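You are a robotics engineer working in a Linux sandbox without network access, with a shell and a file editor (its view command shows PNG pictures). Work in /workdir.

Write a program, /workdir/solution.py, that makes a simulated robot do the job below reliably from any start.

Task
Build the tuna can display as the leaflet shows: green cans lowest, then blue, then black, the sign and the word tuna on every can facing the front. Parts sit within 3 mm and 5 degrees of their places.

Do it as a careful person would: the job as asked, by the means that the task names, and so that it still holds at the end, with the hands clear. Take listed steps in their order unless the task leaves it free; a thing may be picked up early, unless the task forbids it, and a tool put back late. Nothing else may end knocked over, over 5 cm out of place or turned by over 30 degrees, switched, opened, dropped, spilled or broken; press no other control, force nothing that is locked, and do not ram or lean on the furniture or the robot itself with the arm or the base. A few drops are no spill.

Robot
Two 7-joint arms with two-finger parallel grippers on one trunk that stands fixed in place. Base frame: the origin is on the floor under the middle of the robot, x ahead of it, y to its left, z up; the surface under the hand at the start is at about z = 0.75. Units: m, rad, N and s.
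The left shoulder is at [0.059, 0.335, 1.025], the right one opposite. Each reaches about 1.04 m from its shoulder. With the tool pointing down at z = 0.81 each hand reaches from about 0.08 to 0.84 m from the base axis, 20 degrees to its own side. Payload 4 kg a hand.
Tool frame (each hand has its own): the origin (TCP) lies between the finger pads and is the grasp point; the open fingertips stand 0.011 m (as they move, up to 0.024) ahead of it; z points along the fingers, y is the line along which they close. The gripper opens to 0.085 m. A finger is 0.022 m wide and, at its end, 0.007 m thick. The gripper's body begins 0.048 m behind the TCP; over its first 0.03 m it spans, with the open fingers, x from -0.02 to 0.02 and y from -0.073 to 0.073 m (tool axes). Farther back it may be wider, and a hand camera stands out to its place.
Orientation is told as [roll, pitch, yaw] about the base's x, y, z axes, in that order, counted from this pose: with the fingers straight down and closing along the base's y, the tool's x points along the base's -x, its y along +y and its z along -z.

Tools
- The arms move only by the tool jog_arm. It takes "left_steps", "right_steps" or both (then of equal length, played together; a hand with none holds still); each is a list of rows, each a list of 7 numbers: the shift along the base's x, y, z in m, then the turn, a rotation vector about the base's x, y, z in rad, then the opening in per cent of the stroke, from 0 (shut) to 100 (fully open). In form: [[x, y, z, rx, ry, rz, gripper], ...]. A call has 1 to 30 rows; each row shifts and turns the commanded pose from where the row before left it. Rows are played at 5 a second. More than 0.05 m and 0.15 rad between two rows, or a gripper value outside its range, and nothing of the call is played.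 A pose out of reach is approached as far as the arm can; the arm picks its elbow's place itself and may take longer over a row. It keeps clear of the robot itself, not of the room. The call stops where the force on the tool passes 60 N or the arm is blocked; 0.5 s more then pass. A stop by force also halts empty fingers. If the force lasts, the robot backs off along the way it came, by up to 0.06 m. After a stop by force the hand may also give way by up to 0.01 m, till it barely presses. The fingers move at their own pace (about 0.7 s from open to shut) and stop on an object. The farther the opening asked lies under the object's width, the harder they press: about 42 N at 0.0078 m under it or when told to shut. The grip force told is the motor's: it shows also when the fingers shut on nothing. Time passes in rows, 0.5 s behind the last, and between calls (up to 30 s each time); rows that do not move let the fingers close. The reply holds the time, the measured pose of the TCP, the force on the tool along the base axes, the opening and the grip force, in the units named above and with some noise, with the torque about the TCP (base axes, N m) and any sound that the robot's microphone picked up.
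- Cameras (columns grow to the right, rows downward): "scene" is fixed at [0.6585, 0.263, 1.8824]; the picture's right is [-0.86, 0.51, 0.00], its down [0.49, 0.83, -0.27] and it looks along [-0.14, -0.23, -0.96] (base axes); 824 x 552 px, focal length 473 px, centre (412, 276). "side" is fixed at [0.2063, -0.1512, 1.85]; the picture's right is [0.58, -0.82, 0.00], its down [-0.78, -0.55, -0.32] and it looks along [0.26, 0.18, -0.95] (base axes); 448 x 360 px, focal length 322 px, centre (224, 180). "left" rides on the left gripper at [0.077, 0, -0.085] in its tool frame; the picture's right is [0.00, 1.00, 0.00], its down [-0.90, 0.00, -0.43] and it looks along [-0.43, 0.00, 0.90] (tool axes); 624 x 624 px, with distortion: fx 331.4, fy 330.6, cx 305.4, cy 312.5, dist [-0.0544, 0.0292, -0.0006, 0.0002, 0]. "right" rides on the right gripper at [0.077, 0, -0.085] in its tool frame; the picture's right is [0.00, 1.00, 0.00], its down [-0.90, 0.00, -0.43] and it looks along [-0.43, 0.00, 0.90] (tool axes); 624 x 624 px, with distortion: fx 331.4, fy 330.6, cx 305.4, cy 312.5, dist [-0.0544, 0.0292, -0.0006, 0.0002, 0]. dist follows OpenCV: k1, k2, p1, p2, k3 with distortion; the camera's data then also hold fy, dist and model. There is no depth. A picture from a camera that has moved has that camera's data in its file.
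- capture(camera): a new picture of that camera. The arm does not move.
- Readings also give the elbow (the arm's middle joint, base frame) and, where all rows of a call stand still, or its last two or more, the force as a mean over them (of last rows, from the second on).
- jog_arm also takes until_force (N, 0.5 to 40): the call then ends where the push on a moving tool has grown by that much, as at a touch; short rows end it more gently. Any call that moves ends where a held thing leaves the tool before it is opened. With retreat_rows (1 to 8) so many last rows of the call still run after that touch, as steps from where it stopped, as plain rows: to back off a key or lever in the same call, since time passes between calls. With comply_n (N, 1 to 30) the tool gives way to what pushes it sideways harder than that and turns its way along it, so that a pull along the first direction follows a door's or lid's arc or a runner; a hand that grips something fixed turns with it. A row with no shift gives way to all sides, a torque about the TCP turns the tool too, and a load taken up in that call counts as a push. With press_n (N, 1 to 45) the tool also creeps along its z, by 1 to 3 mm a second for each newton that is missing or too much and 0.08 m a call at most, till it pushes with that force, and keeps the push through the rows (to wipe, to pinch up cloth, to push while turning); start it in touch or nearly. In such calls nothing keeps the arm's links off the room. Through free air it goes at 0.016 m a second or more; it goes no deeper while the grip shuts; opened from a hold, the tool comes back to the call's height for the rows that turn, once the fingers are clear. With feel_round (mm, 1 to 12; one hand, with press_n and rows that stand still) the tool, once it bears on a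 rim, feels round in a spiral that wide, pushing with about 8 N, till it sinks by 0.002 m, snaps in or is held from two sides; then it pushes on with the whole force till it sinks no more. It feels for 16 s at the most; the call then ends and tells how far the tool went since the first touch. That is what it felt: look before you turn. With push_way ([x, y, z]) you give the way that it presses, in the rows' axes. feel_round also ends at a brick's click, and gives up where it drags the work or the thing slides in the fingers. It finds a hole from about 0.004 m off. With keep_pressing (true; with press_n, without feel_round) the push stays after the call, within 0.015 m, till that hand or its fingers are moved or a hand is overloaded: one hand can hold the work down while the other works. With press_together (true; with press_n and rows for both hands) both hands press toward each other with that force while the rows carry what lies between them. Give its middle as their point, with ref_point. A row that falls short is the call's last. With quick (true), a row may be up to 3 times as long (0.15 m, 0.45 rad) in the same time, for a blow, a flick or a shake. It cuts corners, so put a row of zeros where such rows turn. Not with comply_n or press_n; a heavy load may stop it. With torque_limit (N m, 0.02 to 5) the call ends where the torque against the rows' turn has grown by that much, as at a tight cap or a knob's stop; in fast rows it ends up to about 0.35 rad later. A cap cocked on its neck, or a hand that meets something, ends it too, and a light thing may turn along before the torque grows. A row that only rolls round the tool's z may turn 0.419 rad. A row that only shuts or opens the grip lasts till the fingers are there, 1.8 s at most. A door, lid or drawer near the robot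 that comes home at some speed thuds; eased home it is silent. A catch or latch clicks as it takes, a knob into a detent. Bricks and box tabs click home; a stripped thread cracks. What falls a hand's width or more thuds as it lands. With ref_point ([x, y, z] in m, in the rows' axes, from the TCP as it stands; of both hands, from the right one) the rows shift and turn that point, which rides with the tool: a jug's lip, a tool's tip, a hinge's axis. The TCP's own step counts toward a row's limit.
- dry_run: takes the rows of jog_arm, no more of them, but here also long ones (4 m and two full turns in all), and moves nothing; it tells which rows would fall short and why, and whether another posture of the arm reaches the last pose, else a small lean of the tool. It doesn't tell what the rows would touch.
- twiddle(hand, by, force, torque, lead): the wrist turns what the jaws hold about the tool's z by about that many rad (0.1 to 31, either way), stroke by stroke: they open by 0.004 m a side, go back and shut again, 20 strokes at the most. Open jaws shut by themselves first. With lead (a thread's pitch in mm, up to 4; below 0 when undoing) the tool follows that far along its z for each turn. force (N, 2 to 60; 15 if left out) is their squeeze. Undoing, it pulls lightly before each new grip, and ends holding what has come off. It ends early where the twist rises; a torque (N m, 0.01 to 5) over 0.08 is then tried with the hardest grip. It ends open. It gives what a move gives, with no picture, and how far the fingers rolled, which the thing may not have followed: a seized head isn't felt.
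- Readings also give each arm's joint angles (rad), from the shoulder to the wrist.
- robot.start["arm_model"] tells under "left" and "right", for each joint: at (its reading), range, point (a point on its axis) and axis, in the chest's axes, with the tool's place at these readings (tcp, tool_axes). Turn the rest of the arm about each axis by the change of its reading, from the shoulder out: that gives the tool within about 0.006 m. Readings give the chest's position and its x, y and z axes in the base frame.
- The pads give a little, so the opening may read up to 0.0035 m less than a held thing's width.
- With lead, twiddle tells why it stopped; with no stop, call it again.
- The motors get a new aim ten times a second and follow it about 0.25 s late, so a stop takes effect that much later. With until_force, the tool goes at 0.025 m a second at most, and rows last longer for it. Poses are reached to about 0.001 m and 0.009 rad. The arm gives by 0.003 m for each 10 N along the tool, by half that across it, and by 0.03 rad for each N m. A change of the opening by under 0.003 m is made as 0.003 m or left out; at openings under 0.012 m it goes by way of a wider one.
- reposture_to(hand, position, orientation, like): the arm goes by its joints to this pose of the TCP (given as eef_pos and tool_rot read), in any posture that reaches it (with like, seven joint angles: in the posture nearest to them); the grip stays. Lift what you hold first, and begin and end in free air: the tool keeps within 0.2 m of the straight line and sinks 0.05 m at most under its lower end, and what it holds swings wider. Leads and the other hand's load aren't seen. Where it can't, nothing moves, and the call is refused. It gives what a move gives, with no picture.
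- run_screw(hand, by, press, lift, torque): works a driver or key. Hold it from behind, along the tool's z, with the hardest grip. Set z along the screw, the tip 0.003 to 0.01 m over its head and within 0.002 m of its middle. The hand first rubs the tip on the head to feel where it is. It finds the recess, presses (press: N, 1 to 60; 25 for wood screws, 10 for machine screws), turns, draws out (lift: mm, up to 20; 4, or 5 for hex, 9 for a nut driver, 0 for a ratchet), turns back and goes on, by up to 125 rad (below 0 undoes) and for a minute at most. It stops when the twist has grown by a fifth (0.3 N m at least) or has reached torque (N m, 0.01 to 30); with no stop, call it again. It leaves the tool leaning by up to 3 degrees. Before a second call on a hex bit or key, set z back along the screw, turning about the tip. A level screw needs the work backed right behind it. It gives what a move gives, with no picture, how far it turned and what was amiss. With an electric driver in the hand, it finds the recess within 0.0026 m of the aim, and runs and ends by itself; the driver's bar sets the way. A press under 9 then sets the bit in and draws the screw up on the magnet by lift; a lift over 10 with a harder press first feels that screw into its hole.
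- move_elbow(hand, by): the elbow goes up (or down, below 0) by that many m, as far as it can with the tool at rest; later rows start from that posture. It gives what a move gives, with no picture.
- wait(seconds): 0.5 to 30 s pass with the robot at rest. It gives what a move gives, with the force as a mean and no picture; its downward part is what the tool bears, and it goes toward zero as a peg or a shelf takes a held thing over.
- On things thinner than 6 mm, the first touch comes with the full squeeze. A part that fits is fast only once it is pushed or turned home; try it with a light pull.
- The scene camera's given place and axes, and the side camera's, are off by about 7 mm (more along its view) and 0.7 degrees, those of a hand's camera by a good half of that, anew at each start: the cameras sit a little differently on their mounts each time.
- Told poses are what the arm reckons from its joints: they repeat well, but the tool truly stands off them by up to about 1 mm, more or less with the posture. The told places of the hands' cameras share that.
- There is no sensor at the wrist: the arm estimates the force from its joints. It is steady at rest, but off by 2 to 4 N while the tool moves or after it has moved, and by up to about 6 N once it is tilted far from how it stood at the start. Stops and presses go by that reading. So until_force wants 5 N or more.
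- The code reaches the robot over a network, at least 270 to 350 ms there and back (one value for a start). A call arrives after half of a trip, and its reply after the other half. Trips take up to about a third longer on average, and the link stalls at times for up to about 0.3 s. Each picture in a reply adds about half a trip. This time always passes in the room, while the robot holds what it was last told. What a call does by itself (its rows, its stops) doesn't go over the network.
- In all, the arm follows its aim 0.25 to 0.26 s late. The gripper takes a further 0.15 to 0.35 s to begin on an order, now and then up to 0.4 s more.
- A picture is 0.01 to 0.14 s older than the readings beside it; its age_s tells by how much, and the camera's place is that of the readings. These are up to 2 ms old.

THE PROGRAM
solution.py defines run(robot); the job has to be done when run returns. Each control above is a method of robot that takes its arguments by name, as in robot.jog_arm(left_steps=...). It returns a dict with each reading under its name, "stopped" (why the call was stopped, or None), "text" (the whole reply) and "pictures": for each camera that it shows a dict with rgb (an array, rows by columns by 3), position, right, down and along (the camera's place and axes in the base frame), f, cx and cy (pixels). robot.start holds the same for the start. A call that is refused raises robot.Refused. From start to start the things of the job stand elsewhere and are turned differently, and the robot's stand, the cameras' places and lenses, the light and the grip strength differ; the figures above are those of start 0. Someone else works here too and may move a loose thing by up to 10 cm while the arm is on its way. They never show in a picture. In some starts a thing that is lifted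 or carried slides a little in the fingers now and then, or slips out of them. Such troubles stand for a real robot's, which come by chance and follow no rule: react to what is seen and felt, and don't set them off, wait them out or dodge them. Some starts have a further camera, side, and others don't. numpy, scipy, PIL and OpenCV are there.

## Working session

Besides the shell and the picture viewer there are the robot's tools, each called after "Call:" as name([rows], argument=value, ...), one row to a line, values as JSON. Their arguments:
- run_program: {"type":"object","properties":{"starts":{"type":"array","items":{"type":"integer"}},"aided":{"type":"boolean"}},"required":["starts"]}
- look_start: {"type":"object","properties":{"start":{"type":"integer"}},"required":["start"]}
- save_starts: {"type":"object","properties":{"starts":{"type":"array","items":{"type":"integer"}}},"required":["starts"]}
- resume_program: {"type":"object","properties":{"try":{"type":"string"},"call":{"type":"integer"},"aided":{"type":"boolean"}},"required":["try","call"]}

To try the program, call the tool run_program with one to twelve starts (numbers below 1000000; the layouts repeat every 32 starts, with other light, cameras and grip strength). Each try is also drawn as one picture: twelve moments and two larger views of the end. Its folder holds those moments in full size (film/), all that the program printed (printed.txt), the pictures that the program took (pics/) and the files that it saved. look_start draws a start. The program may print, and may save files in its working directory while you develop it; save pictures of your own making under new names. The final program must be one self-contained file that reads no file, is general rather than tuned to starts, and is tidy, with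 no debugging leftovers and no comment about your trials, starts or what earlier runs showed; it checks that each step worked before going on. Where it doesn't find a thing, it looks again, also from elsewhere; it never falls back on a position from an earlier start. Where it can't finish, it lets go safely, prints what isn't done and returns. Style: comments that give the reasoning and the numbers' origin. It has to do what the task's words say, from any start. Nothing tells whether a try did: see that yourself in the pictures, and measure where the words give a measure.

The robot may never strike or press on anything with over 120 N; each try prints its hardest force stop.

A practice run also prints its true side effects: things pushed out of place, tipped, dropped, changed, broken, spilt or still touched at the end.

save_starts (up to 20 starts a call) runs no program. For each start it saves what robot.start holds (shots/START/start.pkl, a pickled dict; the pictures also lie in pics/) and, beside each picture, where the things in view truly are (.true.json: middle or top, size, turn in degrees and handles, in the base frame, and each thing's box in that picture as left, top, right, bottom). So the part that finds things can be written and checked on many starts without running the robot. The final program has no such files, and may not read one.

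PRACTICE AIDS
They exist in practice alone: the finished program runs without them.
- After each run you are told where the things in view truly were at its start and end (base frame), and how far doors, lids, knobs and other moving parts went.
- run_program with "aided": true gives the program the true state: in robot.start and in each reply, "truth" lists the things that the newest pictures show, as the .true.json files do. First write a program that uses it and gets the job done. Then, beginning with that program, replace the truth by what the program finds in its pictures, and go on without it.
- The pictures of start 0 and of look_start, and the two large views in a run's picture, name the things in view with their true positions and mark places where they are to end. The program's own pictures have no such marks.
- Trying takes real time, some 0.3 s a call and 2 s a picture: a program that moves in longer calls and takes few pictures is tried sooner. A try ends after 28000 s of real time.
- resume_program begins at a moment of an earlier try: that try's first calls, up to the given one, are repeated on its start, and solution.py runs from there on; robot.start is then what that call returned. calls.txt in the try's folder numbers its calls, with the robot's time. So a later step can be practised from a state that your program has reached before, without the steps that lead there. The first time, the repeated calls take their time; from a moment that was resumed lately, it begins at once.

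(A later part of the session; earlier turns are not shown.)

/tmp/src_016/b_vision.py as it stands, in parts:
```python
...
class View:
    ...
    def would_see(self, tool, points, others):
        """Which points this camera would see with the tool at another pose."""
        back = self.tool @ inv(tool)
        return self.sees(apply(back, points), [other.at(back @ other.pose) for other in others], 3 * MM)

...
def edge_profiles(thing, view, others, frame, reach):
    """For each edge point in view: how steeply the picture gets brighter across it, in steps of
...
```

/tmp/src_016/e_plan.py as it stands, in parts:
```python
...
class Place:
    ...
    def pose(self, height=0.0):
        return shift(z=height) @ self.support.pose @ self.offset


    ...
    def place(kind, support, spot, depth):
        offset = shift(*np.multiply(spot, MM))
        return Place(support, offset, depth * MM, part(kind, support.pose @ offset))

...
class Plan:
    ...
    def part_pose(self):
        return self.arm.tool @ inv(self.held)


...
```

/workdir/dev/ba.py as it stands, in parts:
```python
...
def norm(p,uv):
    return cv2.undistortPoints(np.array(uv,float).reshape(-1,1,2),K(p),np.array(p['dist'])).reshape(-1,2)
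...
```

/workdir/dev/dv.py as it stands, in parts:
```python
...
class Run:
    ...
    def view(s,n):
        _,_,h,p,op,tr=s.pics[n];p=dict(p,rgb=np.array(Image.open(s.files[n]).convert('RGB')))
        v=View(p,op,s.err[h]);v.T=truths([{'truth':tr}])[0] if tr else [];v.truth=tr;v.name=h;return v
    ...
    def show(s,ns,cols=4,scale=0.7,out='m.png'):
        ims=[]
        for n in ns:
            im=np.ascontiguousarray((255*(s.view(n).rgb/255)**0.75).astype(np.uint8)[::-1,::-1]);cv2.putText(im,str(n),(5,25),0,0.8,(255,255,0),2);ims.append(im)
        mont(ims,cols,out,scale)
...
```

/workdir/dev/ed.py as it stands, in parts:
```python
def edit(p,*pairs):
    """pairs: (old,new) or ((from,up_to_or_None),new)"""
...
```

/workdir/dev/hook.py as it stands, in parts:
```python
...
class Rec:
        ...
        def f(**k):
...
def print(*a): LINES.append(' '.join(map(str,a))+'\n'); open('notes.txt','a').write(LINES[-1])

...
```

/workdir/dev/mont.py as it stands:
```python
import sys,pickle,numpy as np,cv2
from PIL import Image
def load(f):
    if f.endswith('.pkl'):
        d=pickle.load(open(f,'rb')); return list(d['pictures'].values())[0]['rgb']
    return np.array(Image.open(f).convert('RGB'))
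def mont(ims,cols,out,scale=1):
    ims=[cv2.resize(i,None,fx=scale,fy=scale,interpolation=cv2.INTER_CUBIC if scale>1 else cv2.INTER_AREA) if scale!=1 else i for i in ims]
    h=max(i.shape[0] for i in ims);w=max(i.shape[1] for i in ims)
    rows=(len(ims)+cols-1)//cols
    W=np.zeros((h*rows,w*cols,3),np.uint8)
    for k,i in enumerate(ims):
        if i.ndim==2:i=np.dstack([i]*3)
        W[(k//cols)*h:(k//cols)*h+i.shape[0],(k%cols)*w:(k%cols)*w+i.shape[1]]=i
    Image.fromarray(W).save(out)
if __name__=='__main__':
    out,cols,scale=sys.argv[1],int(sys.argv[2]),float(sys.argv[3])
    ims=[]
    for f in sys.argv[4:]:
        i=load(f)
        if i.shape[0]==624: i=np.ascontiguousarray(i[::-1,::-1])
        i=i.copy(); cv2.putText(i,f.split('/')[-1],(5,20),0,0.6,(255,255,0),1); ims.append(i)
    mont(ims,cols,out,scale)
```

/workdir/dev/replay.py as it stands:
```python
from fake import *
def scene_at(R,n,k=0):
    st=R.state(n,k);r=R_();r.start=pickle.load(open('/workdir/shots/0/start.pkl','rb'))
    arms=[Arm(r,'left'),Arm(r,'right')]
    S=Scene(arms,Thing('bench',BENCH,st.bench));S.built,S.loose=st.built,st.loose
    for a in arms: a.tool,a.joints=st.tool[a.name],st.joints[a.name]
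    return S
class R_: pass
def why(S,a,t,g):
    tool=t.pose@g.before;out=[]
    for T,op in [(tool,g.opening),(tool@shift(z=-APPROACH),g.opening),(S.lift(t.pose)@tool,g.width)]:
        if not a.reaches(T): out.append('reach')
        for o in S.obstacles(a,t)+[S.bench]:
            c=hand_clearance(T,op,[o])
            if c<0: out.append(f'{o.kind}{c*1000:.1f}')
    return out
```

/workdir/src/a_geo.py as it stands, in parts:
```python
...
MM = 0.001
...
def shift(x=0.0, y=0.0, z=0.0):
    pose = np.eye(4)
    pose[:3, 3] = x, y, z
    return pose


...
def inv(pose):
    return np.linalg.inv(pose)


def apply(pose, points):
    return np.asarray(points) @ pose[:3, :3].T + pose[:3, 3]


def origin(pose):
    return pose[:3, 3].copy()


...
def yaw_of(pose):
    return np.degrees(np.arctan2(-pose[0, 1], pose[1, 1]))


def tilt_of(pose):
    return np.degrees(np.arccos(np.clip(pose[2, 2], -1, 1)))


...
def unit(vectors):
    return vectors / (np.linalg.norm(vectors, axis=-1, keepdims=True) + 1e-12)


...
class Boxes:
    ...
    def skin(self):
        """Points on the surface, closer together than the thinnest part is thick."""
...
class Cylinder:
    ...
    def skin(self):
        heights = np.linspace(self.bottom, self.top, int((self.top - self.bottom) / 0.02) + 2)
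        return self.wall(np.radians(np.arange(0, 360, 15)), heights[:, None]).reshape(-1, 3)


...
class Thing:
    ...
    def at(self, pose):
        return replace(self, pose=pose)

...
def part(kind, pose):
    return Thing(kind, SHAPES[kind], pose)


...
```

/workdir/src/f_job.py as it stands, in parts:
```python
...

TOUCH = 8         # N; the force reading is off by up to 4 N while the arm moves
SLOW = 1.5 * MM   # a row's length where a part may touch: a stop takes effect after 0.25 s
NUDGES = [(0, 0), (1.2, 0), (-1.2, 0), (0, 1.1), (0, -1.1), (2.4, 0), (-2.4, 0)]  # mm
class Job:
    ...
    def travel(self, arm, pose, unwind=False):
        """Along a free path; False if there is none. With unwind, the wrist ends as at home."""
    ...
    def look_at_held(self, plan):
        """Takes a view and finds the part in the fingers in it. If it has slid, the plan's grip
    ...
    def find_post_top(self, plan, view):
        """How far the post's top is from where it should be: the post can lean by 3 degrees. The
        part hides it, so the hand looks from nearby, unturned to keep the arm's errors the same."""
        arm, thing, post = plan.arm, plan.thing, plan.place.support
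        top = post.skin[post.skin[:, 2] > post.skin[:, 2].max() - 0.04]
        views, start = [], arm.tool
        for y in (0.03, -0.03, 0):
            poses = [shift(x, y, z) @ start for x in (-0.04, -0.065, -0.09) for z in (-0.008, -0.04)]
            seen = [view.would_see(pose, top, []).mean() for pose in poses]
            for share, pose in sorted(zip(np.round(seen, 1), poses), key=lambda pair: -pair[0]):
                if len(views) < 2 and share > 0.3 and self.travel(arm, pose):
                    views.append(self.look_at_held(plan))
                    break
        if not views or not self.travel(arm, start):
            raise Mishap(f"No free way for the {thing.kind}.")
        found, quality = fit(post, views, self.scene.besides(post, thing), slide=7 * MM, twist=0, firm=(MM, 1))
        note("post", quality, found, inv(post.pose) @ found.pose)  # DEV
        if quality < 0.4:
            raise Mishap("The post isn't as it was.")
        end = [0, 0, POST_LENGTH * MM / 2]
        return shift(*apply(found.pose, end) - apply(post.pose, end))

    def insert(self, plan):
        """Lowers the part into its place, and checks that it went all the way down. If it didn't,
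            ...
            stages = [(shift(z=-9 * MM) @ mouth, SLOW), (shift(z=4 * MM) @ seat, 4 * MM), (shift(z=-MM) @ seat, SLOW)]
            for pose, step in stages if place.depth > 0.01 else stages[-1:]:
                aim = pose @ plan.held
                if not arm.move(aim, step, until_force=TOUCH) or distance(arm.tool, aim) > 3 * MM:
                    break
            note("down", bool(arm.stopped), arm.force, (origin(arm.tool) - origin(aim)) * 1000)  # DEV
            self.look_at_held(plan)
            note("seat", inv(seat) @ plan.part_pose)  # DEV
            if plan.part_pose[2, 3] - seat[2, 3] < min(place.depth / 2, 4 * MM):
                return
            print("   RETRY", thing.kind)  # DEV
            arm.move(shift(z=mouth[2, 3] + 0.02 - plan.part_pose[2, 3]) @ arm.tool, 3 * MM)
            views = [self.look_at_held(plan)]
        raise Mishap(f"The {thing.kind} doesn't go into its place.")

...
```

```bash
cd /workdir/dev; cat tpost.py; cat > /tmp/a.py <<'E'
import sys; sys.path.insert(0,'/workdir/dev')
from dv import *
R=Run('019_start44')
for n in (318,396,400,414,418,422,443,447):
    v=R.view(n);print(n,(origin(v.tool)*1000).round(),(v.eye*1000).round(),round(yaw_of(v.tool)),round(tilt_of(v.tool)))
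print([t for t in v.truth if 'post' in t['name']])
R.show([318,400,418,422],4,0.7)
E
OMP_NUM_THREADS=1 python3 /tmp/a.py; cd ..; grep -h " post 0" runs/019*/notes.txt | awk '{print $4,$6,$7,$8,"   ",$10,$11,$12,$13}' | tr '\n' ';' | cut -c1-3000
```

```text
from replay import *
R=Run('018_start32');ims=[]
c=[e for e in R.states if e[2]=='centred'][0];held=inv(c[7][0][1])@c[6][1][1]
for n in (115,118,121,124,130,133,136):
    v=R.view(n);st=R.state(n);pose=st.tool['right']@inv(held);g=part('post',pose);K=st.built;pads=v.tool@turn('x',90)
    F=[fit(g,[v],K,pose,1.5*MM,1,(MM,.7))]+[fit(g,[v],K,pads,5*MM*k,3*k,(.5*MM,.4)) for k in (1,2,3)]
    print(n,*[f'{q:.2f}{origin(inv(pose)@f.pose)*1000}{np.degrees(rotation_between(np.eye(4),inv(pose)@f.pose))[1]:.1f} |' for f,q in F])
    if n in (118,121): ims+=[overlay(v,[g],size=600),overlay(v,[st.found[0]],size=600)]
mont(ims,4,'m.png',1)
318 [652.  17. 976.] [540.  21. 982.] -1 138
396 [655.  16. 978.] [545.  18. 997.] 0 145
400 [565.  16. 938.] [455.  18. 957.] 0 145
414 [657.  19. 971.] [547.  21. 990.] -1 145
418 [566.  49. 931.] [456.  52. 950.] -1 145
422 [567. -11. 931.] [457.  -9. 950.] -1 145
443 [561.  48. 933.] [451.  51. 953.] -1 145
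447 [560. -11. 933.] [450.  -8. 952.] -1 145
[{'name': 'display post', 'centre': [0.669, 0.019, 0.846], 'size': [0.03, 0.012, 0.164], 'yaw': 89.0, 'tilt': 0, 'foot_top_z': [0.764, 0.928]}]
0.83 err[-1.3 0.8 0.2]     [-1.1 0.9 0.2][-0.1 -0.1;0.95 err[-0.6 -0.1 -0.5]     [-0.9 -0.9 -0.4][-0.2 -0.0;0.95 err[-0.3 -1.5 -0.6]     [0.7 -1.3 -0.5][0.1 -0.2;0.97 err[0.5 0.1 -0.4]     [0.1 0.7 0.0][0.0 -0.0;0.97 err[0.5 -0.5 -0.1]     [0.2 0.1 0.4][0.1 0.0;0.98 err[-0.3 -1.1 -0.3]     [-0.6 -0.6 0.1][-0.1 -0.0;0.93 err[0.5 0.9 0.2]     [1.0 1.2 0.5][0.2 0.2;0.91 err[0.6 0.5 0.0]     [0.5 -0.1 0.3][-0.1 0.0;0.97 err[0.1 0.2 -0.2]     [-0.2 -0.0 0.1][0.1 0.2;0.88 err[-0.7 -1.3 -1.1]     [-0.7 -0.6 -0.7][0.1 -0.0;0.96 err[-1.1 -0.7 0.3]     [0.1 -1.0 0.7][-0.0 0.0;0.94 err[-1.5 -1.2 0.1]     [-0.3 -1.2 0.5][-0.3 0.5;0.93 err[1.7 1.4 0.0]     [1.0 1.4 0.8][-0.1 -0.0;0.98 err[-0.2 -0.9 -0.6]     tilt2 [-2.6 -1.1 0.2][-0.1;0.97 err[0.2 -0.3 -0.3]     [-1.0 -0.2 0.4][0.0 -0.1;0.88 err[3.2 -0.2 -0.2]     [2.6 1.3 0.5][-0.1 -0.1;0.85 err[-4.9 -0.2 0.6]     [-4.6 1.2 1.3][0.1 0.1;0.79 err[-1.8 -0.5 0.0]     [-1.4 0.9 0.7][-0.1 -0.1;0.88 err[-4.9 -0.2 0.5]     [-4.6 1.2 1.2][0.1 0.1;0.85 err[-0.5 -0.5 0.2]     [-1.1 0.9 0.9][-0.1 -0.1;0.94 err[-0.0 0.3 -0.2]     [-0.6 0.6 0.5][-0.2 -0.0;0.99 err[-0.1 -1.1 -0.4]     [-0.8 0.3 0.2][-0.1 -0.2;0.90 err[-1.5 -1.3 0.3]     [-0.4 -1.9 0.4][0.1 -0.1;0.98 err[1.1 1.1 -0.4]     [1.6 1.8 -0.3][-0.1 -0.4;0.95 err[-1.2 0.1 0.4]     [-0.5 -0.3 0.5][-0.0 -0.8;0.94 err[0.2 -1.4 -0.7]     [-0.3 0.2 -0.2][-0.0 -0.0;0.94 err[-0.5 -0.1 0.2]     [-0.8 -0.4 0.7][-0.0 -0.0;0.97 err[0.1 -1.4 -0.7]     [-0.3 -0.6 -0.1][0.0 -0.4;0.98 err[-0.5 -0.7 -0.3]     [0.4 -0.1 0.2][-0.0 0.1;0.90 err[-1.4 0.7 -0.6]     [-1.3 1.3 -0.2][0.1 -0.1;0.97 err[-1.8 0.3 -0.6]     tilt1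 [-1.9 0.3 -0.2][0.5;
```

View /workdir/dev/m.png

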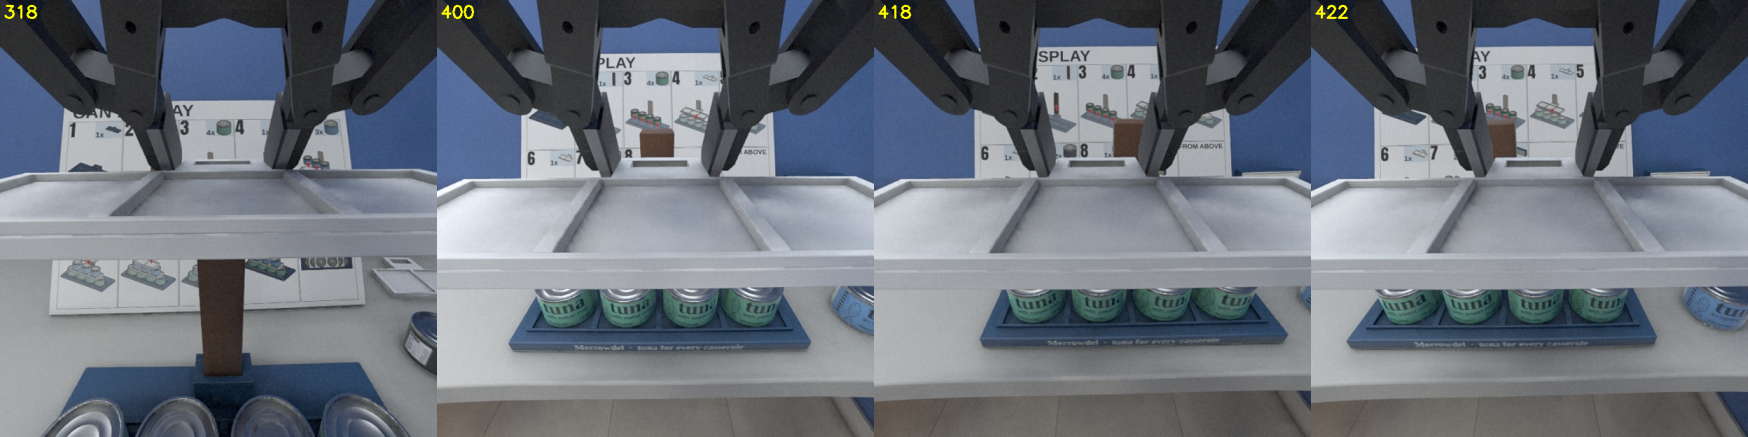

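```bash
cd /workdir/dev; cat > /tmp/a.py <<'E'
import sys; sys.path.insert(0,'/workdir/dev')
from dv import *
C=[(0,.02),(0,.045),(0,.07),(-.04,-.008),(-.04,-.04),(-.065,-.008),(-.065,-.04),(-.09,-.008),(-.09,-.04)]
done=set()
for d in sorted(glob.glob('/workdir/runs/019*')):
    R=Run(d.split('/')[-1]);S=R.states
    for i,e in enumerate(S):
        if e[2]=='held' and S[i-1][2] in('centred',) and e[7][0][0]!='post':
            v=R.view(max(n for n in R.pics if n<=e[1]));h=part(*e[7][0]);v.hand.append(h)
            post=part(*e[4][1])
            if np.hypot(*(h.pose-post.pose)[:2,3])>.02: continue
            key=h.kind,round(tilt_of(v.tool)/3),round(yaw_of(inv(h.pose)@v.tool)/30)
            if key in done: continue
            done.add(key)
            top=post.skin[post.skin[:,2]>post.skin[:,2].max()-.04]
            o=[]
            for x,z in C:
                m=shift(x,.03,z);sh=v.would_see(m@v.tool,top,[]).mean();dd=np.linalg.norm(apply(m,v.eye)-top.mean(0))
                o.append(f'{sh:.1f}/{dd*100:.0f}')
            print(d[-2:],h.kind[:5],180-round(tilt_of(v.tool)),round(yaw_of(inv(h.pose)@v.tool)),*o)
E
OMP_NUM_THREADS=1 python3 /tmp/a.py; cd ..;  f=runs/019_start43/notes.txt; grep -B7 "No free way" $f | cut -c1-150
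```

```text
37 long  42 0 0.3/17 0.9/18 1.0/20 0.0/19 0.0/18 0.0/21 0.1/20 0.0/23 0.1/22
37 short 28 0 0.0/18 0.0/20 0.0/22 0.0/20 0.1/18 0.0/22 0.1/20 0.0/24 0.1/23
37 sign 15 90 0.0/19 0.2/21 0.4/24 1.0/16 1.0/14 1.0/17 1.0/14 1.0/18 1.0/15
40 long  25 -90 0.0/24 0.0/26 0.2/27 0.2/25 0.0/24 0.6/26 0.0/25 0.7/28 0.1/27
40 sign 25 90 0.1/18 0.4/20 0.7/22 0.8/15 0.8/13 1.0/16 1.0/13 1.0/16 1.0/14
41 sign 30 -90 0.0/23 0.0/25 0.0/27 0.0/20 0.0/17 0.0/21 0.0/18 0.0/22 0.2/19
43 long  35 0 0.0/17 0.0/19 0.5/21 0.0/19 0.1/18 0.0/21 0.3/20 0.0/23 0.4/22
45 short 1 90 0.5/19 0.7/22 1.0/24 0.9/19 0.4/17 1.0/20 0.5/18 0.8/22 0.1/20
47 long  0 90 0.0/19 0.0/21 0.0/23 0.8/18 0.4/16 0.9/20 0.3/18 0.6/21 0.0/20
308/308 t638 review 0.84 green can err[-0.7 0.2 0.2] 1.1d [0.2 -0.4 0.3][0.4 0.4 0.0] 3
308/308 t638 review 0.74 green can err[-0.3 -0.6 -0.1] 1.1d [0.1 -0.5 0.1][-0.3 0.2 2.0] 3
310/308 t645 PLAN long shelf left post -0.00 42.00 46.00
320/320 t662 pick 0.73 long shelf err[0.6 0.8 0.2] 0.3d
321/320 t666 gripped 45.90 [-0.1 -0.8 -0.6]
323/323 t667 centred 0.77 long shelf err[0.5 -0.1 0.5] 0.3d [-0.7 -1.0 0.3][-0.0 0.3 0.0]
328/328 t678 held 0.73 long shelf err[0.7 1.5 -0.4] 0.2d [0.6 1.2 0.0][-0.0 -0.2 -0.0]
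No free way for the long shelf.
```

```bash
cd /workdir/dev; cat > /tmp/a.py <<'E'
import sys,copy; sys.path.insert(0,'/workdir/dev')
from dv import *
def moved(v,m):
    w=copy.copy(v);w.pose=m@v.pose;w.hand=[h.at(m@h.pose) for h in v.hand];return w
def sigma(post,views,others):
    fr=shift(*apply(post.pose,[0,0,.082]))
    J=np.concatenate([edge_profiles(post,v,others,fr,1)[1] for v in views])
    # width bias as a 7th unknown
    b=[]
    for v in views:
        j=edge_profiles(post,v,others,fr,1)[1];r=unit(v.eye-origin(fr));b.append(np.sign(j[:,:3]@r))
    J=np.c_[J,np.concatenate(b)]
    P=1/np.array([.005,.005,.001,.017,.017,1e-3,.25])
    return (np.sqrt(np.diag(inv(J.T@J/2.5+np.diag(P**2))))[:2]*1000).round(1)
inv=np.linalg.inv
done=set()
for d in sorted(glob.glob('/workdir/runs/01[89]*')):
    R=Run(d.split('/')[-1]);S=R.states
    for i,e in enumerate(S):
        if e[2]=='held' and S[i-1][2] in('centred',) and e[7][0][0]!='post':
            v=R.view(max(n for n in R.pics if n<=e[1]));h=part(*e[7][0]);v.hand.append(h)
            post=part(*e[4][1]);oth=[part(*t) for k,t in enumerate(e[4]) if k!=1]
            if np.hypot(*(h.pose-post.pose)[:2,3])>.02: continue
            key=h.kind,round(tilt_of(v.tool)/3),round(yaw_of(inv(h.pose)@v.tool)/30)
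            if key in done: continue
            done.add(key)
            top=post.skin[post.skin[:,2]>post.skin[:,2].max()-.04]
            old=[]
            for y in (.03,-.03,0):
                ms=[shift(x,y,z) for x in (-.04,-.065,-.09) for z in (-.008,-.04)]
                sh=[round(v.would_see(m@v.tool,top,[]).mean(),1) for m in ms]
                if max(sh)>.3 and len(old)<2: old.append(ms[int(np.argmax(sh))])
            new=[];t0=time.time()
            for side in (1,-1):
                ms=[shift(x,side*y,z) for y in (.012,.04,.08) for x,z in [(0,.045),(0,.09),(-.04,-.008),(-.04,-.04),(-.08,-.008),(-.08,-.04)]]
                sc=[v.would_see(m@v.tool,top,oth).mean()*(.02+abs(m[1,3]))/np.linalg.norm(apply(m,v.eye)-top.mean(0))**2 for m in ms]
                new.append(ms[int(np.argmax(sc))])
            print(d[-2:],h.kind[:5],180-round(tilt_of(v.tool)),round(yaw_of(inv(h.pose)@v.tool)),'old',len(old),old and sigma(post,[moved(v,m) for m in old],oth),'new',*[(origin(m)*100).round(1).tolist()+[round(v.would_see(m@v.tool,top,oth).mean(),1)] for m in new],sigma(post,[moved(v,m) for m in new],oth),sigma(post,[v]+[moved(v,m) for m in new],oth))
E
OMP_NUM_THREADS=1 python3 /tmp/a.py | sed 's/np.float64//g'
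```

```text
t5 long  42 0 old 2 [1.9 0.4] new [0.0, 8.0, 4.5, (1.0)] [0.0, -8.0, 9.0, (1.0)] [0.2 0.1] [0.2 0.1]
37 short 28 0 old 2 [1.3 0.3] new [-4.0, 8.0, -4.0, (0.5)] [-8.0, -4.0, -4.0, (0.5)] [0.5 0.3] [0.5 0.2]
37 sign 15 90 old 2 [0.2 0.5] new [-4.0, 8.0, -4.0, (1.0)] [-8.0, -4.0, -4.0, (1.0)] [0.1 0.1] [0.1 0.1]
40 long  25 -90 old 2 [1.  0.9] new [-8.0, 1.2, -0.8, (1.0)] [-4.0, -8.0, -4.0, (0.9)] [0.5 0.4] [0.4 0.3]
40 sign 25 90 old 2 [0.2 0.4] new [-4.0, 8.0, -4.0, (0.8)] [-8.0, -8.0, -0.8, (1.0)] [0.1 0.3] [0.1 0.3]
41 sign 30 -90 old 2 [0.2 0.1] new [-8.0, 1.2, -4.0, (0.5)] [-4.0, -8.0, -4.0, (1.0)] [0.2 0.2] [0.2 0.2]
43 long  35 0 old 2 [1.8 0.3] new [0.0, 8.0, 9.0, (0.7)] [0.0, -8.0, 9.0, (1.0)] [0.2 0.1] [0.2 0.1]
45 short 1 90 old 2 [0.7 0.5] new [-4.0, 8.0, -0.8, (1.0)] [0.0, -1.2, 9.0, (0.1)] [0.4 0.2] [0.4 0.2]
47 long  0 90 old 2 [0.7 0.5] new [-4.0, 8.0, -0.8, (1.0)] [-8.0, -1.2, -0.8, (0.1)] [0.4 0.2] [0.4 0.2]
```

```bash
cd /workdir/dev; cat > /tmp/e.py <<'E'
import sys; sys.path.insert(0,'/workdir/dev')
from ed import edit
edit('src/f_job.py',
(('        views, start = [], arm.tool\n','        if not views or not self.travel(arm, start):'),
'''        views, start = [view], arm.tool
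        moves = [shift(x, y, z) for x, z in POST_VIEWS for y in (-0.08, -0.04, 0, 0.04, 0.08)]
        sights = np.array([apply(move, view.eye) for move in moves]) - top.mean(axis=0)
        clarity = [view.would_see(move @ start, top, []).mean() for move in moves] / (sights ** 2).sum(axis=1)
        for _ in range(2):  # a view is worth more, the more it crosses the one before
            crossing = np.cross(unit(sights), unit(views[-1].eye - top.mean(axis=0)))
            worth = clarity * (0.2 + np.linalg.norm(crossing, axis=1))
            if any(self.travel(arm, moves[i] @ start) for i in np.argsort(-worth)[:8] if worth[i]):
                views.append(self.look_at_held(plan))
'''),
('if not views or not self.travel(arm, start):','if len(views) < 2 or not self.travel(arm, start):'),
('''
TOUCH = 8 ''','''# Shifts (x, z) from above the post that show its top: up to see it under the held part, back to see it beyond.
POST_VIEWS = [(0, .045), (0, .09), (-.04, -.008), (-.04, -.04), (-.08, -.008), (-.08, -.04)]

TOUCH = 8 '''),
('''            if plan.part_pose[2, 3] - seat[2, 3] < min(place.depth / 2, 4 * MM):
''','''            # The highest point counts, for a can may stand cocked with one side on its pocket's rim.
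            if apply(plan.part_pose - seat, thing.shape.skin)[:, 2].max() < min(0.6 * place.depth, 5 * MM):
'''))
E
python3 /tmp/e.py; grep -n "def apply" -A4 ../src/a_geo.py; grep -n "skin" ../src/a_geo.py; grep -n "^RIM\|^PLATE\|^PITCH\|RIM =" ../src/a_geo.py; sed -n '/def find_post_top/,/def insert/p' ../src/f_job.py | head -22; cd ..;  f=runs/019_start45/notes.txt; awk '/PLAN blue can/{c++} c>=1' $f | grep -v support | head -48 | cut -c1-130
```

```text
48:def apply(pose, points):
49-    return np.asarray(points) @ pose[:3, :3].T + pose[:3, 3]
50-
51-
52-def origin(pose):
135:    def skin(self):
202:    def skin(self):
226:    def skin(self):
227:        return apply(self.pose, self.shape.skin)
409:def hand_skin(opening_mm):
411:    points = np.concatenate([piece.skin for piece in hand_pieces(opening_mm) + [CAMERA_CASE]])
416:    points, margins = hand_skin(round(opening / MM))
250:PITCH = 60           # from pocket to pocket
252:RIM = 4              # height of the pockets' rims
254:PLATE, SOCKET_TOP, SHELF_FLOOR, CAN_HEIGHT, POST_LENGTH = 14, 44, 7, 38, 164
    def find_post_top(self, plan, view):
        """How far the post's top is from where it should be: the post can lean by 3 degrees. The
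        part hides it, so the hand looks from nearby, unturned to keep the arm's errors the same."""
        arm, thing, post = plan.arm, plan.thing, plan.place.support
        top = post.skin[post.skin[:, 2] > post.skin[:, 2].max() - 0.04]
        views, start = [view], arm.tool
        moves = [shift(x, y, z) for x, z in POST_VIEWS for y in (-0.08, -0.04, 0, 0.04, 0.08)]
        sights = np.array([apply(move, view.eye) for move in moves]) - top.mean(axis=0)
        clarity = [view.would_see(move @ start, top, []).mean() for move in moves] / (sights ** 2).sum(axis=1)
        for _ in range(2):  # a view is worth more, the more it crosses the one before
            crossing = np.cross(unit(sights), unit(views[-1].eye - top.mean(axis=0)))
            worth = clarity * (0.2 + np.linalg.norm(crossing, axis=1))
            if any(self.travel(arm, moves[i] @ start) for i in np.argsort(-worth)[:8] if worth[i]):
                views.append(self.look_at_held(plan))
        if len(views) < 2 or not self.travel(arm, start):
            raise Mishap(f"No free way for the {thing.kind}.")
        found, quality = fit(post, views, self.scene.besides(post, thing), slide=7 * MM, twist=0, firm=(MM, 1))
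        note("post", quality, found, inv(post.pose) @ found.pose)  # DEV
        if quality < 0.4:
            raise Mishap("The post isn't as it was.")
        end = [0, 0, POST_LENGTH * MM / 2]
        return shift(*apply(found.pose, end) - apply(post.pose, end))
371/369 t722 PLAN blue can right long shelf -0.00 18.00 53.00
381/381 t740 pick 0.61 blue can err[0.5 0.8 -0.0] 0.0d
382/381 t743 gripped 52.80 [-0.9 0.6 4.1]
387/387 t750 held 9 blue can err[0.3 1.1 0.2] 0.2d tilt1 [0.3 0.5 0.2][0.3 -0.3 0.2]
387/387 t750 miss [-1.8 -0.0 22.5][0.7 -0.0 -0.4]
390/390 t754 held 9 blue can err[-0.1 0.6 0.4] -0.3d [0.4 0.9 0.4][0.3 -0.3 0.1]
390/390 t754 miss [-0.5 0.4 -0.3][0.2 0.0 0.1]
393/393 t758 held 9 blue can err[0.7 1.2 0.3] -0.3d [0.5 0.8 0.2][0.3 -0.1 0.1]
393/393 t758 miss [0.4 -0.1 0.5][-0.4 0.1 0.1]
394/393 t761 down False [-1.4 0.6 0.3] [0.3 -0.4 1.0]
396/396 t762 held 9 blue can err[-0.0 1.0 0.2] 0.3d [0.1 0.7 0.6][0.4 -0.2 0.2]
396/396 t762 seat [-0.3 -0.2 0.4][0.2 -0.0 -0.4]
400/396 t771 PLAN blue can right long shelf 60.00 18.00 53.00
411/411 t793 pick 0.66 blue can err[0.2 0.9 -0.0] -0.0d
412/411 t796 gripped 52.50 [-2.5 -1.3 -1.7]
417/417 t803 held 9 blue can err[-0.3 0.2 -0.3] -0.4d tilt1 [-0.7 -0.3 0.0][0.1 0.6 -0.9]
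417/417 t803 miss [0.4 0.2 22.0][0.2 0.6 -1.2]
420/420 t807 held 9 blue can err[-0.5 0.6 -0.1] -0.5d [-0.7 0.2 0.3][0.1 0.6 -0.9]
420/420 t807 miss [0.3 0.2 0.0][-0.3 0.1 -0.3]
421/420 t811 down False [-0.1 0.0 2.4] [-0.3 -0.3 1.1]
423/423 t812 held 9 blue can err[0.2 0.4 -0.1] -0.2d [-0.5 -0.5 0.0][-0.1 0.7 -1.1]
423/423 t812 seat [-0.9 -0.9 0.0][-0.1 0.1 0.1]
428/423 t826 PLAN blue can right long shelf 90.00 10.00 53.00
438/438 t846 pick 0.80 blue can err[-0.0 0.4 -0.3] 1.0d
439/438 t849 gripped 52.80 [-1.1 0.6 0.2]
444/444 t860 held 9 blue can err[0.2 2.3 -2.0] 1.1d [0.1 0.5 -1.9][-0.5 -0.5 1.2]
   SLID blue can [ 0.1  0.5 -1.9] 1.4
444/444 t860 miss [-0.5 0.4 19.9][-0.5 -0.7 1.7]
447/447 t864 held 0.77 blue can err[0.1 -0.5 -0.3] 1.3d tilt1 [-0.1 -1.9 1.4][-0.5 0.0 -0.0]
   SLID blue can [-0.1 -1.9  1.4] 0.5
447/447 t864 miss [0.3 -2.3 1.6][-0.8 -0.0 -0.0]
450/450 t868 held 0.78 blue can err[0.1 -0.7 1.4] 1.4d tilt1 [-0.1 -0.7 1.1][0.1 0.1 0.0]
450/450 t868 miss [-0.3 -0.6 1.1][0.1 0.3 0.3]
453/453 t873 held 0.75 blue can err[0.0 0.1 -0.1] 1.4d tilt1 [-0.2 -0.7 0.3][-0.3 0.1 -0.0]
453/453 t873 miss [-0.3 0.1 -1.1][-0.3 0.2 0.2]
454/453 t876 down False [-1.2 -1.3 3.7] [0.1 0.2 3.7]
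456/456 t877 held 0.78 blue can err[-0.9 -0.3 0.3] 1.9d tilt3 [-0.3 -0.8 0.1][0.2 0.1 0.0]
456/456 t877 seat [0.0 0.2 2.2][1.0 -0.3 -0.4]
   RETRY blue can
459/459 t882 held 9 blue can err[-0.6 1.0 -0.3] 1.6d tilt3 [0.1 1.8 -0.3][2.6 -0.0 -0.3]
   SLID blue can [ 0.1  1.8 -0.3] 2.6
459/459 t882 miss [0.1 0.9 16.7][2.9 -0.3 -0.6]
462/462 t886 held 0.78 blue can err[0.0 0.3 0.5] 1.0d [-0.3 -1.0 1.0][-0.2 0.1 -0.0]
462/462 t886 miss [-0.3 -0.9 0.6][-0.1 -0.1 -0.1]
465/465 t890 held 0.76 blue can err[0.1 -0.3 0.8] 1.6d tilt1 [-0.2 -1.6 1.1][-0.4 0.0 0.0]
465/465 t890 miss [-0.3 -0.6 0.8][-0.4 0.2 0.4]
468/468 t895 held 0.79 blue can err[-0.5 -0.3 1.1] 1.1d tilt1 [-0.2 -1.9 1.6][-0.9 0.1 0.0]
   SLID blue can [-0.2 -1.9  1.6] 0.9
```

```bash
cd /workdir; f=runs/019_start44/notes.txt; grep -B4 -A1 "SLID\|RETRY blue" $f | grep -v support | grep "held\|SLID\|RETRY\|seat\|grip" | head -24 | cut -c1-130; grep "PLAN blue" $f;  cd dev; cat > /tmp/a.py <<'E'
import sys; sys.path.insert(0,'/workdir/dev')
from dv import *
R=Run('019_start45')
R.show([438,444,447,456],4,0.75)
E
OMP_NUM_THREADS=1 python3 /tmp/a.py
```

```text
586/586 t1150 held 9 blue can err[-0.7 -0.3 -0.8] 1.0d tilt1 [-0.6 -0.9 -0.1][-0.1 0.9 0.4]
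589/589 t1154 held 0.83 blue can err[0.1 -1.3 0.1] 0.2d tilt1 [-0.2 -2.5 0.9][-0.8 0.0 -0.0]
   SLID blue can [-0.2 -2.5  0.9] 0.8
595/595 t1164 held 0.88 blue can err[0.0 -1.7 0.4] 0.6d tilt2 [-0.1 -0.2 -0.3][-0.1 0.1 0.0]
595/595 t1164 seat [0.4 0.4 3.2][0.1 -0.2 0.3]
   RETRY blue can
598/598 t1168 held 9 blue can err[-0.2 0.3 -0.4] 0.8d tilt1 [-0.2 1.8 -1.0][1.1 0.7 0.2]
   SLID blue can [-0.2  1.8 -1. ] 1.3
607/607 t1181 held 0.85 blue can err[-0.6 -1.5 0.6] 0.2d tilt2 [-0.2 -2.2 0.9][-1.3 -0.2 -0.0]
   SLID blue can [-0.2 -2.2  0.9] 1.3
607/607 t1181 seat [0.4 -0.7 3.4][-0.1 0.1 -0.1]
   RETRY blue can
610/610 t1186 held 9 blue can err[0.2 -0.7 -0.8] 0.1d tilt1 [0.1 1.9 -0.7][1.2 -0.0 -0.2]
   SLID blue can [ 0.1  1.9 -0.7] 1.2
515/513 t1016 PLAN blue can right long shelf -0.00 18.00 53.00
541/537 t1061 PLAN blue can right long shelf 45.00 18.00 53.00
569/564 t1116 PLAN blue can right long shelf 90.00 10.00 53.00
```

View /workdir/dev/m.png

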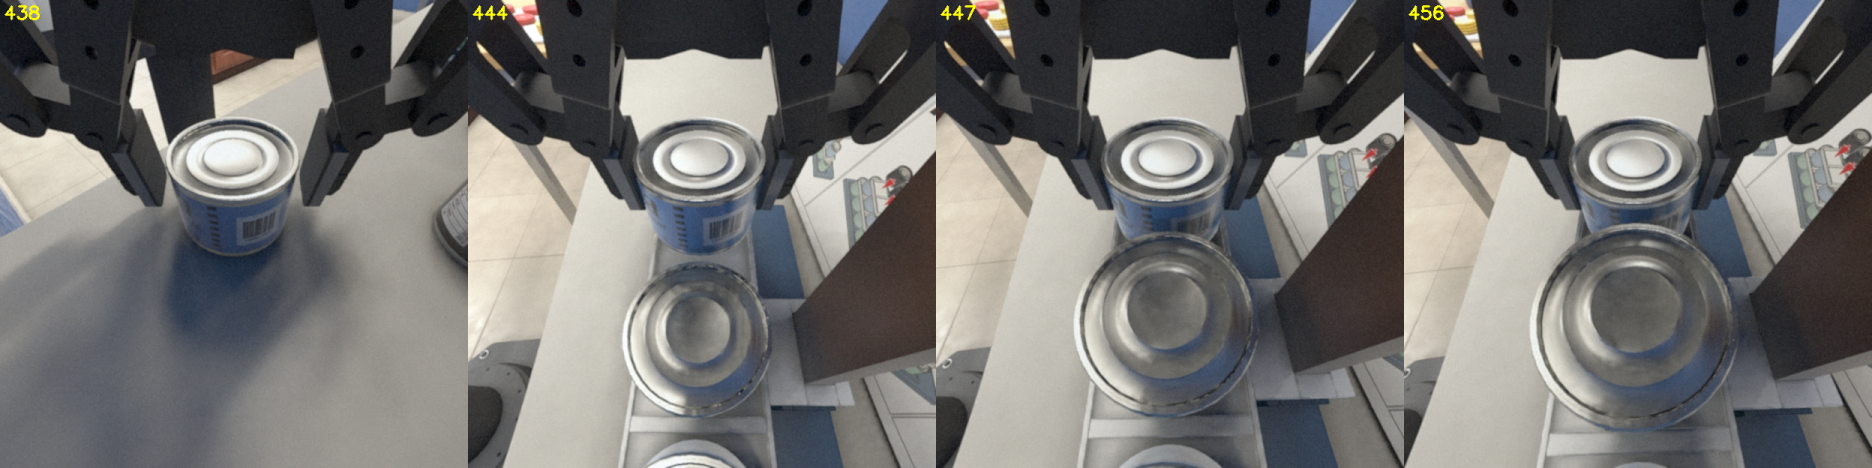

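```bash
cd /workdir/dev; cat > tdepth.py <<'E'
import sys,re
from dv import *
rows=[]
num=lambda s:[np.array(list(map(float,x.split()))) for x in re.findall(r'\[([-\d. ]+)\]',s)]
for d in sorted(glob.glob('/workdir/runs/01[89]*')):
    R=Run(d.split('/')[-1]);L=[l for l in open(d+'/notes.txt')]
    st={(e[1],e[2]):e for e in R.states}
    slid=False
    for i,l in enumerate(L):
        if ' PLAN ' in l: slid=False
        if 'SLID' in l or ' down ' in l: slid=True
        if re.match(r'\d+/\d+ t\d+ held \d',l) and 'err' in l and not slid and ' support ' in L[i+1]+L[i+2]*('SLID' in L[i+1]):
            n=int(l.split('/')[0]);e=st[n,'held'];f=part(*e[7][0]);eye=np.array(R.pics[n][3]['position'])
            err,off,rot=num(l);sl=L[i+1] if 'support' in L[i+1] else L[i+2];serr=num(sl)[0]
            s=unit(f.middle-eye);off=f.pose[:3,:3]@(off+np.cross(np.radians(rot),apply(inv(f.pose),f.middle)*1000))
            h=unit(s*[1,1,0])
            rows.append((f.kind,l.split()[3]=='9',off@s,np.linalg.norm(np.cross(off,s)),(err-serr)@h,s@h,(err-serr)[2],(err-serr)@np.cross([0,0,1],h)))
for name,sel in (('track',lambda r:r[1]),('outline',lambda r:not r[1] and 'can' in r[0]),('post',lambda r:r[0]=='post')):
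    A=np.array([r[2:] for r in rows if sel(r)]);print(name,len(A),'along mean/std',A[:,0].mean().round(2),A[:,0].std().round(2),'across pct',np.percentile(A[:,1],[50,90,99]).round(2),'side',A[:,5].std().round(2))
    for w in (1,.7,.5,.3,0):
        e=A[:,2]-(1-w)*A[:,0]*A[:,3];print('  w',w,'mean',e.mean().round(2),'std',e.std().round(2),'max',abs(e).max().round(2))
E
OMP_NUM_THREADS=1 python3 tdepth.py; cd ..; grep -h "SLID" runs/01[2-8]*/notes.txt | tr -s ' ' | tr '\n' ';' | cut -c1-2500
```

```text
track 227 along mean/std 0.08 0.67 across pct [0.6  1.11 1.48] side 0.47
  w 1 mean 0.24 std 0.52 max 2.11
  w 0.7 mean 0.22 std 0.55 max 1.72
  w 0.5 mean 0.21 std 0.59 max 2.08
  w 0.3 mean 0.2 std 0.65 max 2.47
  w 0 mean 0.18 std 0.76 max 3.07
outline 7 along mean/std -0.19 1.94 across pct [0.59 2.4  4.54] side 0.55
  w 1 mean -0.44 std 0.47 max 1.0
  w 0.7 mean -0.41 std 0.41 max 1.01
  w 0.5 mean -0.39 std 0.61 max 1.24
  w 0.3 mean -0.37 std 0.87 max 1.86
  w 0 mean -0.34 std 1.3 max 2.79
post 36 along mean/std 0.14 0.86 across pct [0.88 1.19 1.82] side 0.37
  w 1 mean -0.08 std 0.61 max 1.8
  w 0.7 mean -0.12 std 0.7 max 2.4
  w 0.5 mean -0.15 std 0.81 max 2.79
  w 0.3 mean -0.18 std 0.93 max 3.19
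  w 0 mean -0.22 std 1.14 max 3.78
 SLID blue can [-0.2 0.1 -0.1] 3.3; SLID sign [ -0.1 1.3 -10.4] 0.5; SLID short shelf [-2.6 -0.2 1.6] 0.7; SLID sign [-0. 2.5 -2.8] 0.9; SLID short shelf [-3.1 0.6 -1.7] 1.1; SLID short shelf [-0.1 9.5 3.2] 0.7; SLID short shelf [ -0.5 -10.9 -1.2] 1.2; SLID short shelf [-0.1 0.5 -3.4] 3.4; SLID sign [-0.2 -1. -7.9] 0.4; SLID long shelf [ 3.1 -0.6 0.4] 0.7; SLID sign [ 0.2 2.8 -1.1] 0.6; SLID long shelf [ 2.7 0.7 -1.7] 0.8; SLID long shelf [-27.9 0.2 1.3] 20.2; SLID long shelf [-27.3 -0. -3.5] 21.8; SLID long shelf [-9.9 0.2 2.6] 1.9; SLID long shelf [-28.2 -0.1 -3.6] 22.1; SLID long shelf [-26.4 -0.1 -1.1] 20.4; SLID long shelf [ 2.5 0.6 -1.7] 1.1; SLID long shelf [-29. 0. 0.7] 21.5; SLID long shelf [-3.6 -0.1 2.5] 20.3; SLID long shelf [-3.2 -0. 0.4] 0.5; SLID long shelf [ 7. -0.1 -1.9] 19.6; SLID blue can [ 0.1 -0.2 -1.7] 4.4; SLID black can [-0.5 0.2 -6.3] 2.4; SLID blue can [ 0.3 -0.3 -3.7] 0.5; SLID short shelf [-0.1 0.3 0.1] 4.0; SLID sign [ 0.2 -3.3 1.9] 2.1; SLID long shelf [ 3. -0.3 -1.1] 1.0; SLID sign [ 0.2 -0.2 -6.4] 0.4; SLID sign [ 0. -1.2 -4.2] 1.1; SLID sign [0.2 3.4 0.2] 1.0; SLID post [ 1.3 0.3 -3.1] 0.4; SLID post [-0.1 0.4 -4.9] 0.1; SLID post [ 0.3 -0.1 5.2] 0.3; SLID long shelf [-25.5 0.1 -0.2] 21.7; SLID long shelf [-9.9 0. 4.9] 21.9; SLID long shelf [ 3.6 -0. -0.7] 0.3; SLID long shelf [-23.9 0. 0.2] 21.1; SLID long shelf [-9.4 -0.1 -1. ] 0.4; SLID long shelf [-26. 0.1 -0.5] 21.7; SLID long shelf [-24.4 0.1 -1.1] 22.2; SLID long shelf [-9.6 0. -3.4] 1.9; SLID long shelf [ 6. -0. 4.8] 3.0; SLID long shelf [-25.5 -0.1 -0.8] 22.0; SLID long shelf [-23.9 -0. -1.3] 21.8; SLID long shelf [-27.1 -0. -2. ] 23.2; SLID sign [ 0.1 1.9 -8.4] 0.6; SLID sign [0.1 0.9 3.5] 1.0; SLID sign [ 0.5 -1.1 -3.8] 0.9; SLID sign [ 0.1 -20.9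 24.8] 27.5; SLID sign [ 0. 29.2 -10.4] 27.0; SLID sign [ 0.8 2.3 -1.4] 7.9; SLID blue can [-0.7 0.6 -4. ] 2.4; SLID sign [-0.1 1.3 -4.1] 3.0; SLID sign [ 0.1 8.3 -10.3] 5.5; SLID sign [-0.3 0.2 -5.1] 0.7; SLID green can [-0.6 -0.9 -0.6] 5.4;
```

```bash
cd /workdir; awk '/PLAN blue can/{c++} c>=3' runs/019_start44/notes.txt | head -42 | cut -c1-110 | cut -d' ' -f1,3-
```

```text
569/564 PLAN blue can right long shelf 90.00 10.00 53.00
580/580 pick 0.81 blue can err[-0.9 -0.3 -0.3] 0.0d
581/580 gripped 52.90 [-0.4 -0.5 0.6]
586/586 held 9 blue can err[-0.7 -0.3 -0.8] 1.0d tilt1 [-0.6 -0.9 -0.1][-0.1 0.9 0.4]
586/586 support 0.70 long shelf err[0.0 -0.2 0.4] -0.5d [-0.3 -0.4 0.6][-0.0 0.0 -0.2]
586/586 miss [0.4 -1.0 21.0][0.0 1.0 0.5]
589/589 held 0.83 blue can err[0.1 -1.3 0.1] 0.2d tilt1 [-0.2 -2.5 0.9][-0.8 0.0 -0.0]
  SLID blue can [-0.2 -2.5  0.9] 0.8
589/589 support 0.72 long shelf err[0.1 -0.3 0.6] -0.5d [0.1 -0.1 0.8][-0.1 0.0 -0.0]
589/589 miss [0.8 -1.4 0.8][-0.7 -0.9 -0.2]
592/592 held 0.82 blue can err[-0.7 -1.2 0.4] 0.5d tilt1 [0.1 0.0 -0.1][-0.0 0.0 -0.0]
592/592 support 0.71 long shelf err[0.1 -0.2 0.5] -0.6d [-0.0 0.1 0.6][-0.0 0.0 -0.1]
592/592 miss [-0.6 -0.2 0.1][-0.2 0.3 0.1]
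593/592 down False [-1.3 -1.0 5.4] [0.2 0.3 4.3]
595/595 held 0.88 blue can err[0.0 -1.7 0.4] 0.6d tilt2 [-0.1 -0.2 -0.3][-0.1 0.1 0.0]
595/595 seat [0.4 0.4 3.2][0.1 -0.2 0.3]
  RETRY blue can
598/598 held 9 blue can err[-0.2 0.3 -0.4] 0.8d tilt1 [-0.2 1.8 -1.0][1.1 0.7 0.2]
  SLID blue can [-0.2  1.8 -1. ] 1.3
598/598 support 0.70 long shelf err[0.3 -0.2 0.2] -0.7d [0.2 -0.0 0.4][-0.0 0.0 -0.1]
598/598 miss [-0.4 0.6 15.6][0.9 0.5 0.4]
601/601 held 0.82 blue can err[-0.7 -1.0 -0.3] 0.3d tilt1 [-0.1 -1.2 0.8][-0.4 -0.4 -0.0]
601/601 support 0.72 long shelf err[0.2 -0.2 0.4] -0.7d [-0.1 -0.1 0.6][-0.0 0.0 -0.1]
601/601 miss [0.3 -1.2 0.5][-0.2 -0.2 0.1]
604/604 held 0.85 blue can err[-0.6 -0.7 0.5] 0.3d tilt1 [-0.2 -1.1 0.9][-0.5 -0.3 -0.0]
604/604 support 0.70 long shelf err[0.2 -0.2 0.4] -0.7d [0.0 0.1 0.6][-0.0 0.0 0.0]
604/604 miss [0.5 0.1 0.2][-0.3 -0.2 0.0]
605/604 down False [-0.3 -2.5 4.0] [0.4 -0.2 4.4]
607/607 held 0.85 blue can err[-0.6 -1.5 0.6] 0.2d tilt2 [-0.2 -2.2 0.9][-1.3 -0.2 -0.0]
  SLID blue can [-0.2 -2.2  0.9] 1.3
607/607 seat [0.4 -0.7 3.4][-0.1 0.1 -0.1]
  RETRY blue can
610/610 held 9 blue can err[0.2 -0.7 -0.8] 0.1d tilt1 [0.1 1.9 -0.7][1.2 -0.0 -0.2]
  SLID blue can [ 0.1  1.9 -0.7] 1.2
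610/610 support 0.75 long shelf err[0.2 -0.3 0.4] -0.5d [-0.0 -0.1 0.6][-0.0 0.0 0.2]
610/610 miss [-0.7 4.1 14.0][0.7 0.3 -0.4]
613/613 held 0.84 blue can err[-0.0 -1.3 -0.1] 0.1d tilt1 [-0.1 -0.9 0.4][-0.5 -0.2 -0.0]
613/613 support 0.71 long shelf err[0.1 -0.2 0.5] -0.6d [-0.1 0.0 0.7][-0.0 0.0 -0.1]
613/613 miss [0.3 -1.1 0.5][-0.4 -0.2 -0.2]
616/616 held 0.85 blue can err[-0.6 -1.7 0.6] 0.6d tilt1 [0.0 -1.6 1.1][-0.9 -0.1 -0.0]
616/616 support 0.70 long shelf err[0.1 -0.2 0.5] -0.7d [-0.0 0.0 0.7][-0.0 0.0 -0.1]
616/616 miss [-0.4 -0.7 0.3][-0.7 0.0 0.3]
```

```bash
cd /workdir/dev; cat > /tmp/a.py <<'E'
import re,glob,numpy as np
num=lambda s:[np.array(list(map(float,x.split()))) for x in re.findall(r'\[([-\d. ]+)\]',s)]
D={}
for f in sorted(glob.glob('/workdir/runs/01[89]*/notes.txt')):
    for l in open(f):
        if ' PLAN ' in l: k=' '.join(l.split()[3:5]);k='can' if 'can' in k else 'shelf' if 'shelf' in k else k.split()[0]
        if ' seat ' in l:
            p,r=num(l);r=np.radians(r)
            top=p[2]+(26.5*np.hypot(*r[:2]) if k=='can' else 90*abs(r[0])+max(80*r[1],-12*r[1]) if k=='shelf' else 25*abs(r[0])+10*abs(r[1]))
            D.setdefault(k,[]).append((round(p[2],1),round(top,1)))
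for k,v in D.items():
    v=np.array(sorted(v,key=lambda a:a[1]));print(k,len(v),np.percentile(v[:,0],[5,50]),v[-14:].tolist())
E
python3 /tmp/a.py
```

```text
post 16 [-0.275  0.4  ] [[0.0, 0.0], [0.1, 0.1], [0.0, 0.1], [0.3, 0.3], [0.4, 0.4], [0.4, 0.4], [0.2, 0.4], [0.4, 0.4], [0.5, 0.6], [0.5, 0.6], [0.6, 0.6], [1.0, 1.1], [29.8, 30.3], [31.5, 31.7]]
can 109 [-0.2  0.2] [[0.8, 0.9], [1.1, 1.2], [1.0, 1.3], [1.2, 1.3], [1.3, 1.5], [2.2, 2.7], [3.2, 3.3], [3.4, 3.5], [3.4, 3.6], [3.7, 3.8], [3.9, 3.9], [1.8, 4.0], [4.0, 4.3], [4.1, 4.3]]
shelf 23 [-0.09  0.4 ] [[0.4, 0.6], [0.4, 0.6], [0.3, 0.7], [0.2, 0.7], [0.5, 0.8], [1.0, 1.0], [0.6, 1.1], [0.9, 1.2], [1.2, 1.5], [1.2, 2.1], [125.5, 125.8], [125.6, 126.2], [126.3, 126.5], [126.1, 126.5]]
sign 9 [-0.14  0.3 ] [[-0.3, -0.2], [0.1, 0.1], [0.1, 0.2], [0.1, 0.2], [0.3, 0.3], [0.3, 0.4], [0.4, 0.5], [0.6, 0.7], [1.1, 1.1]]
```

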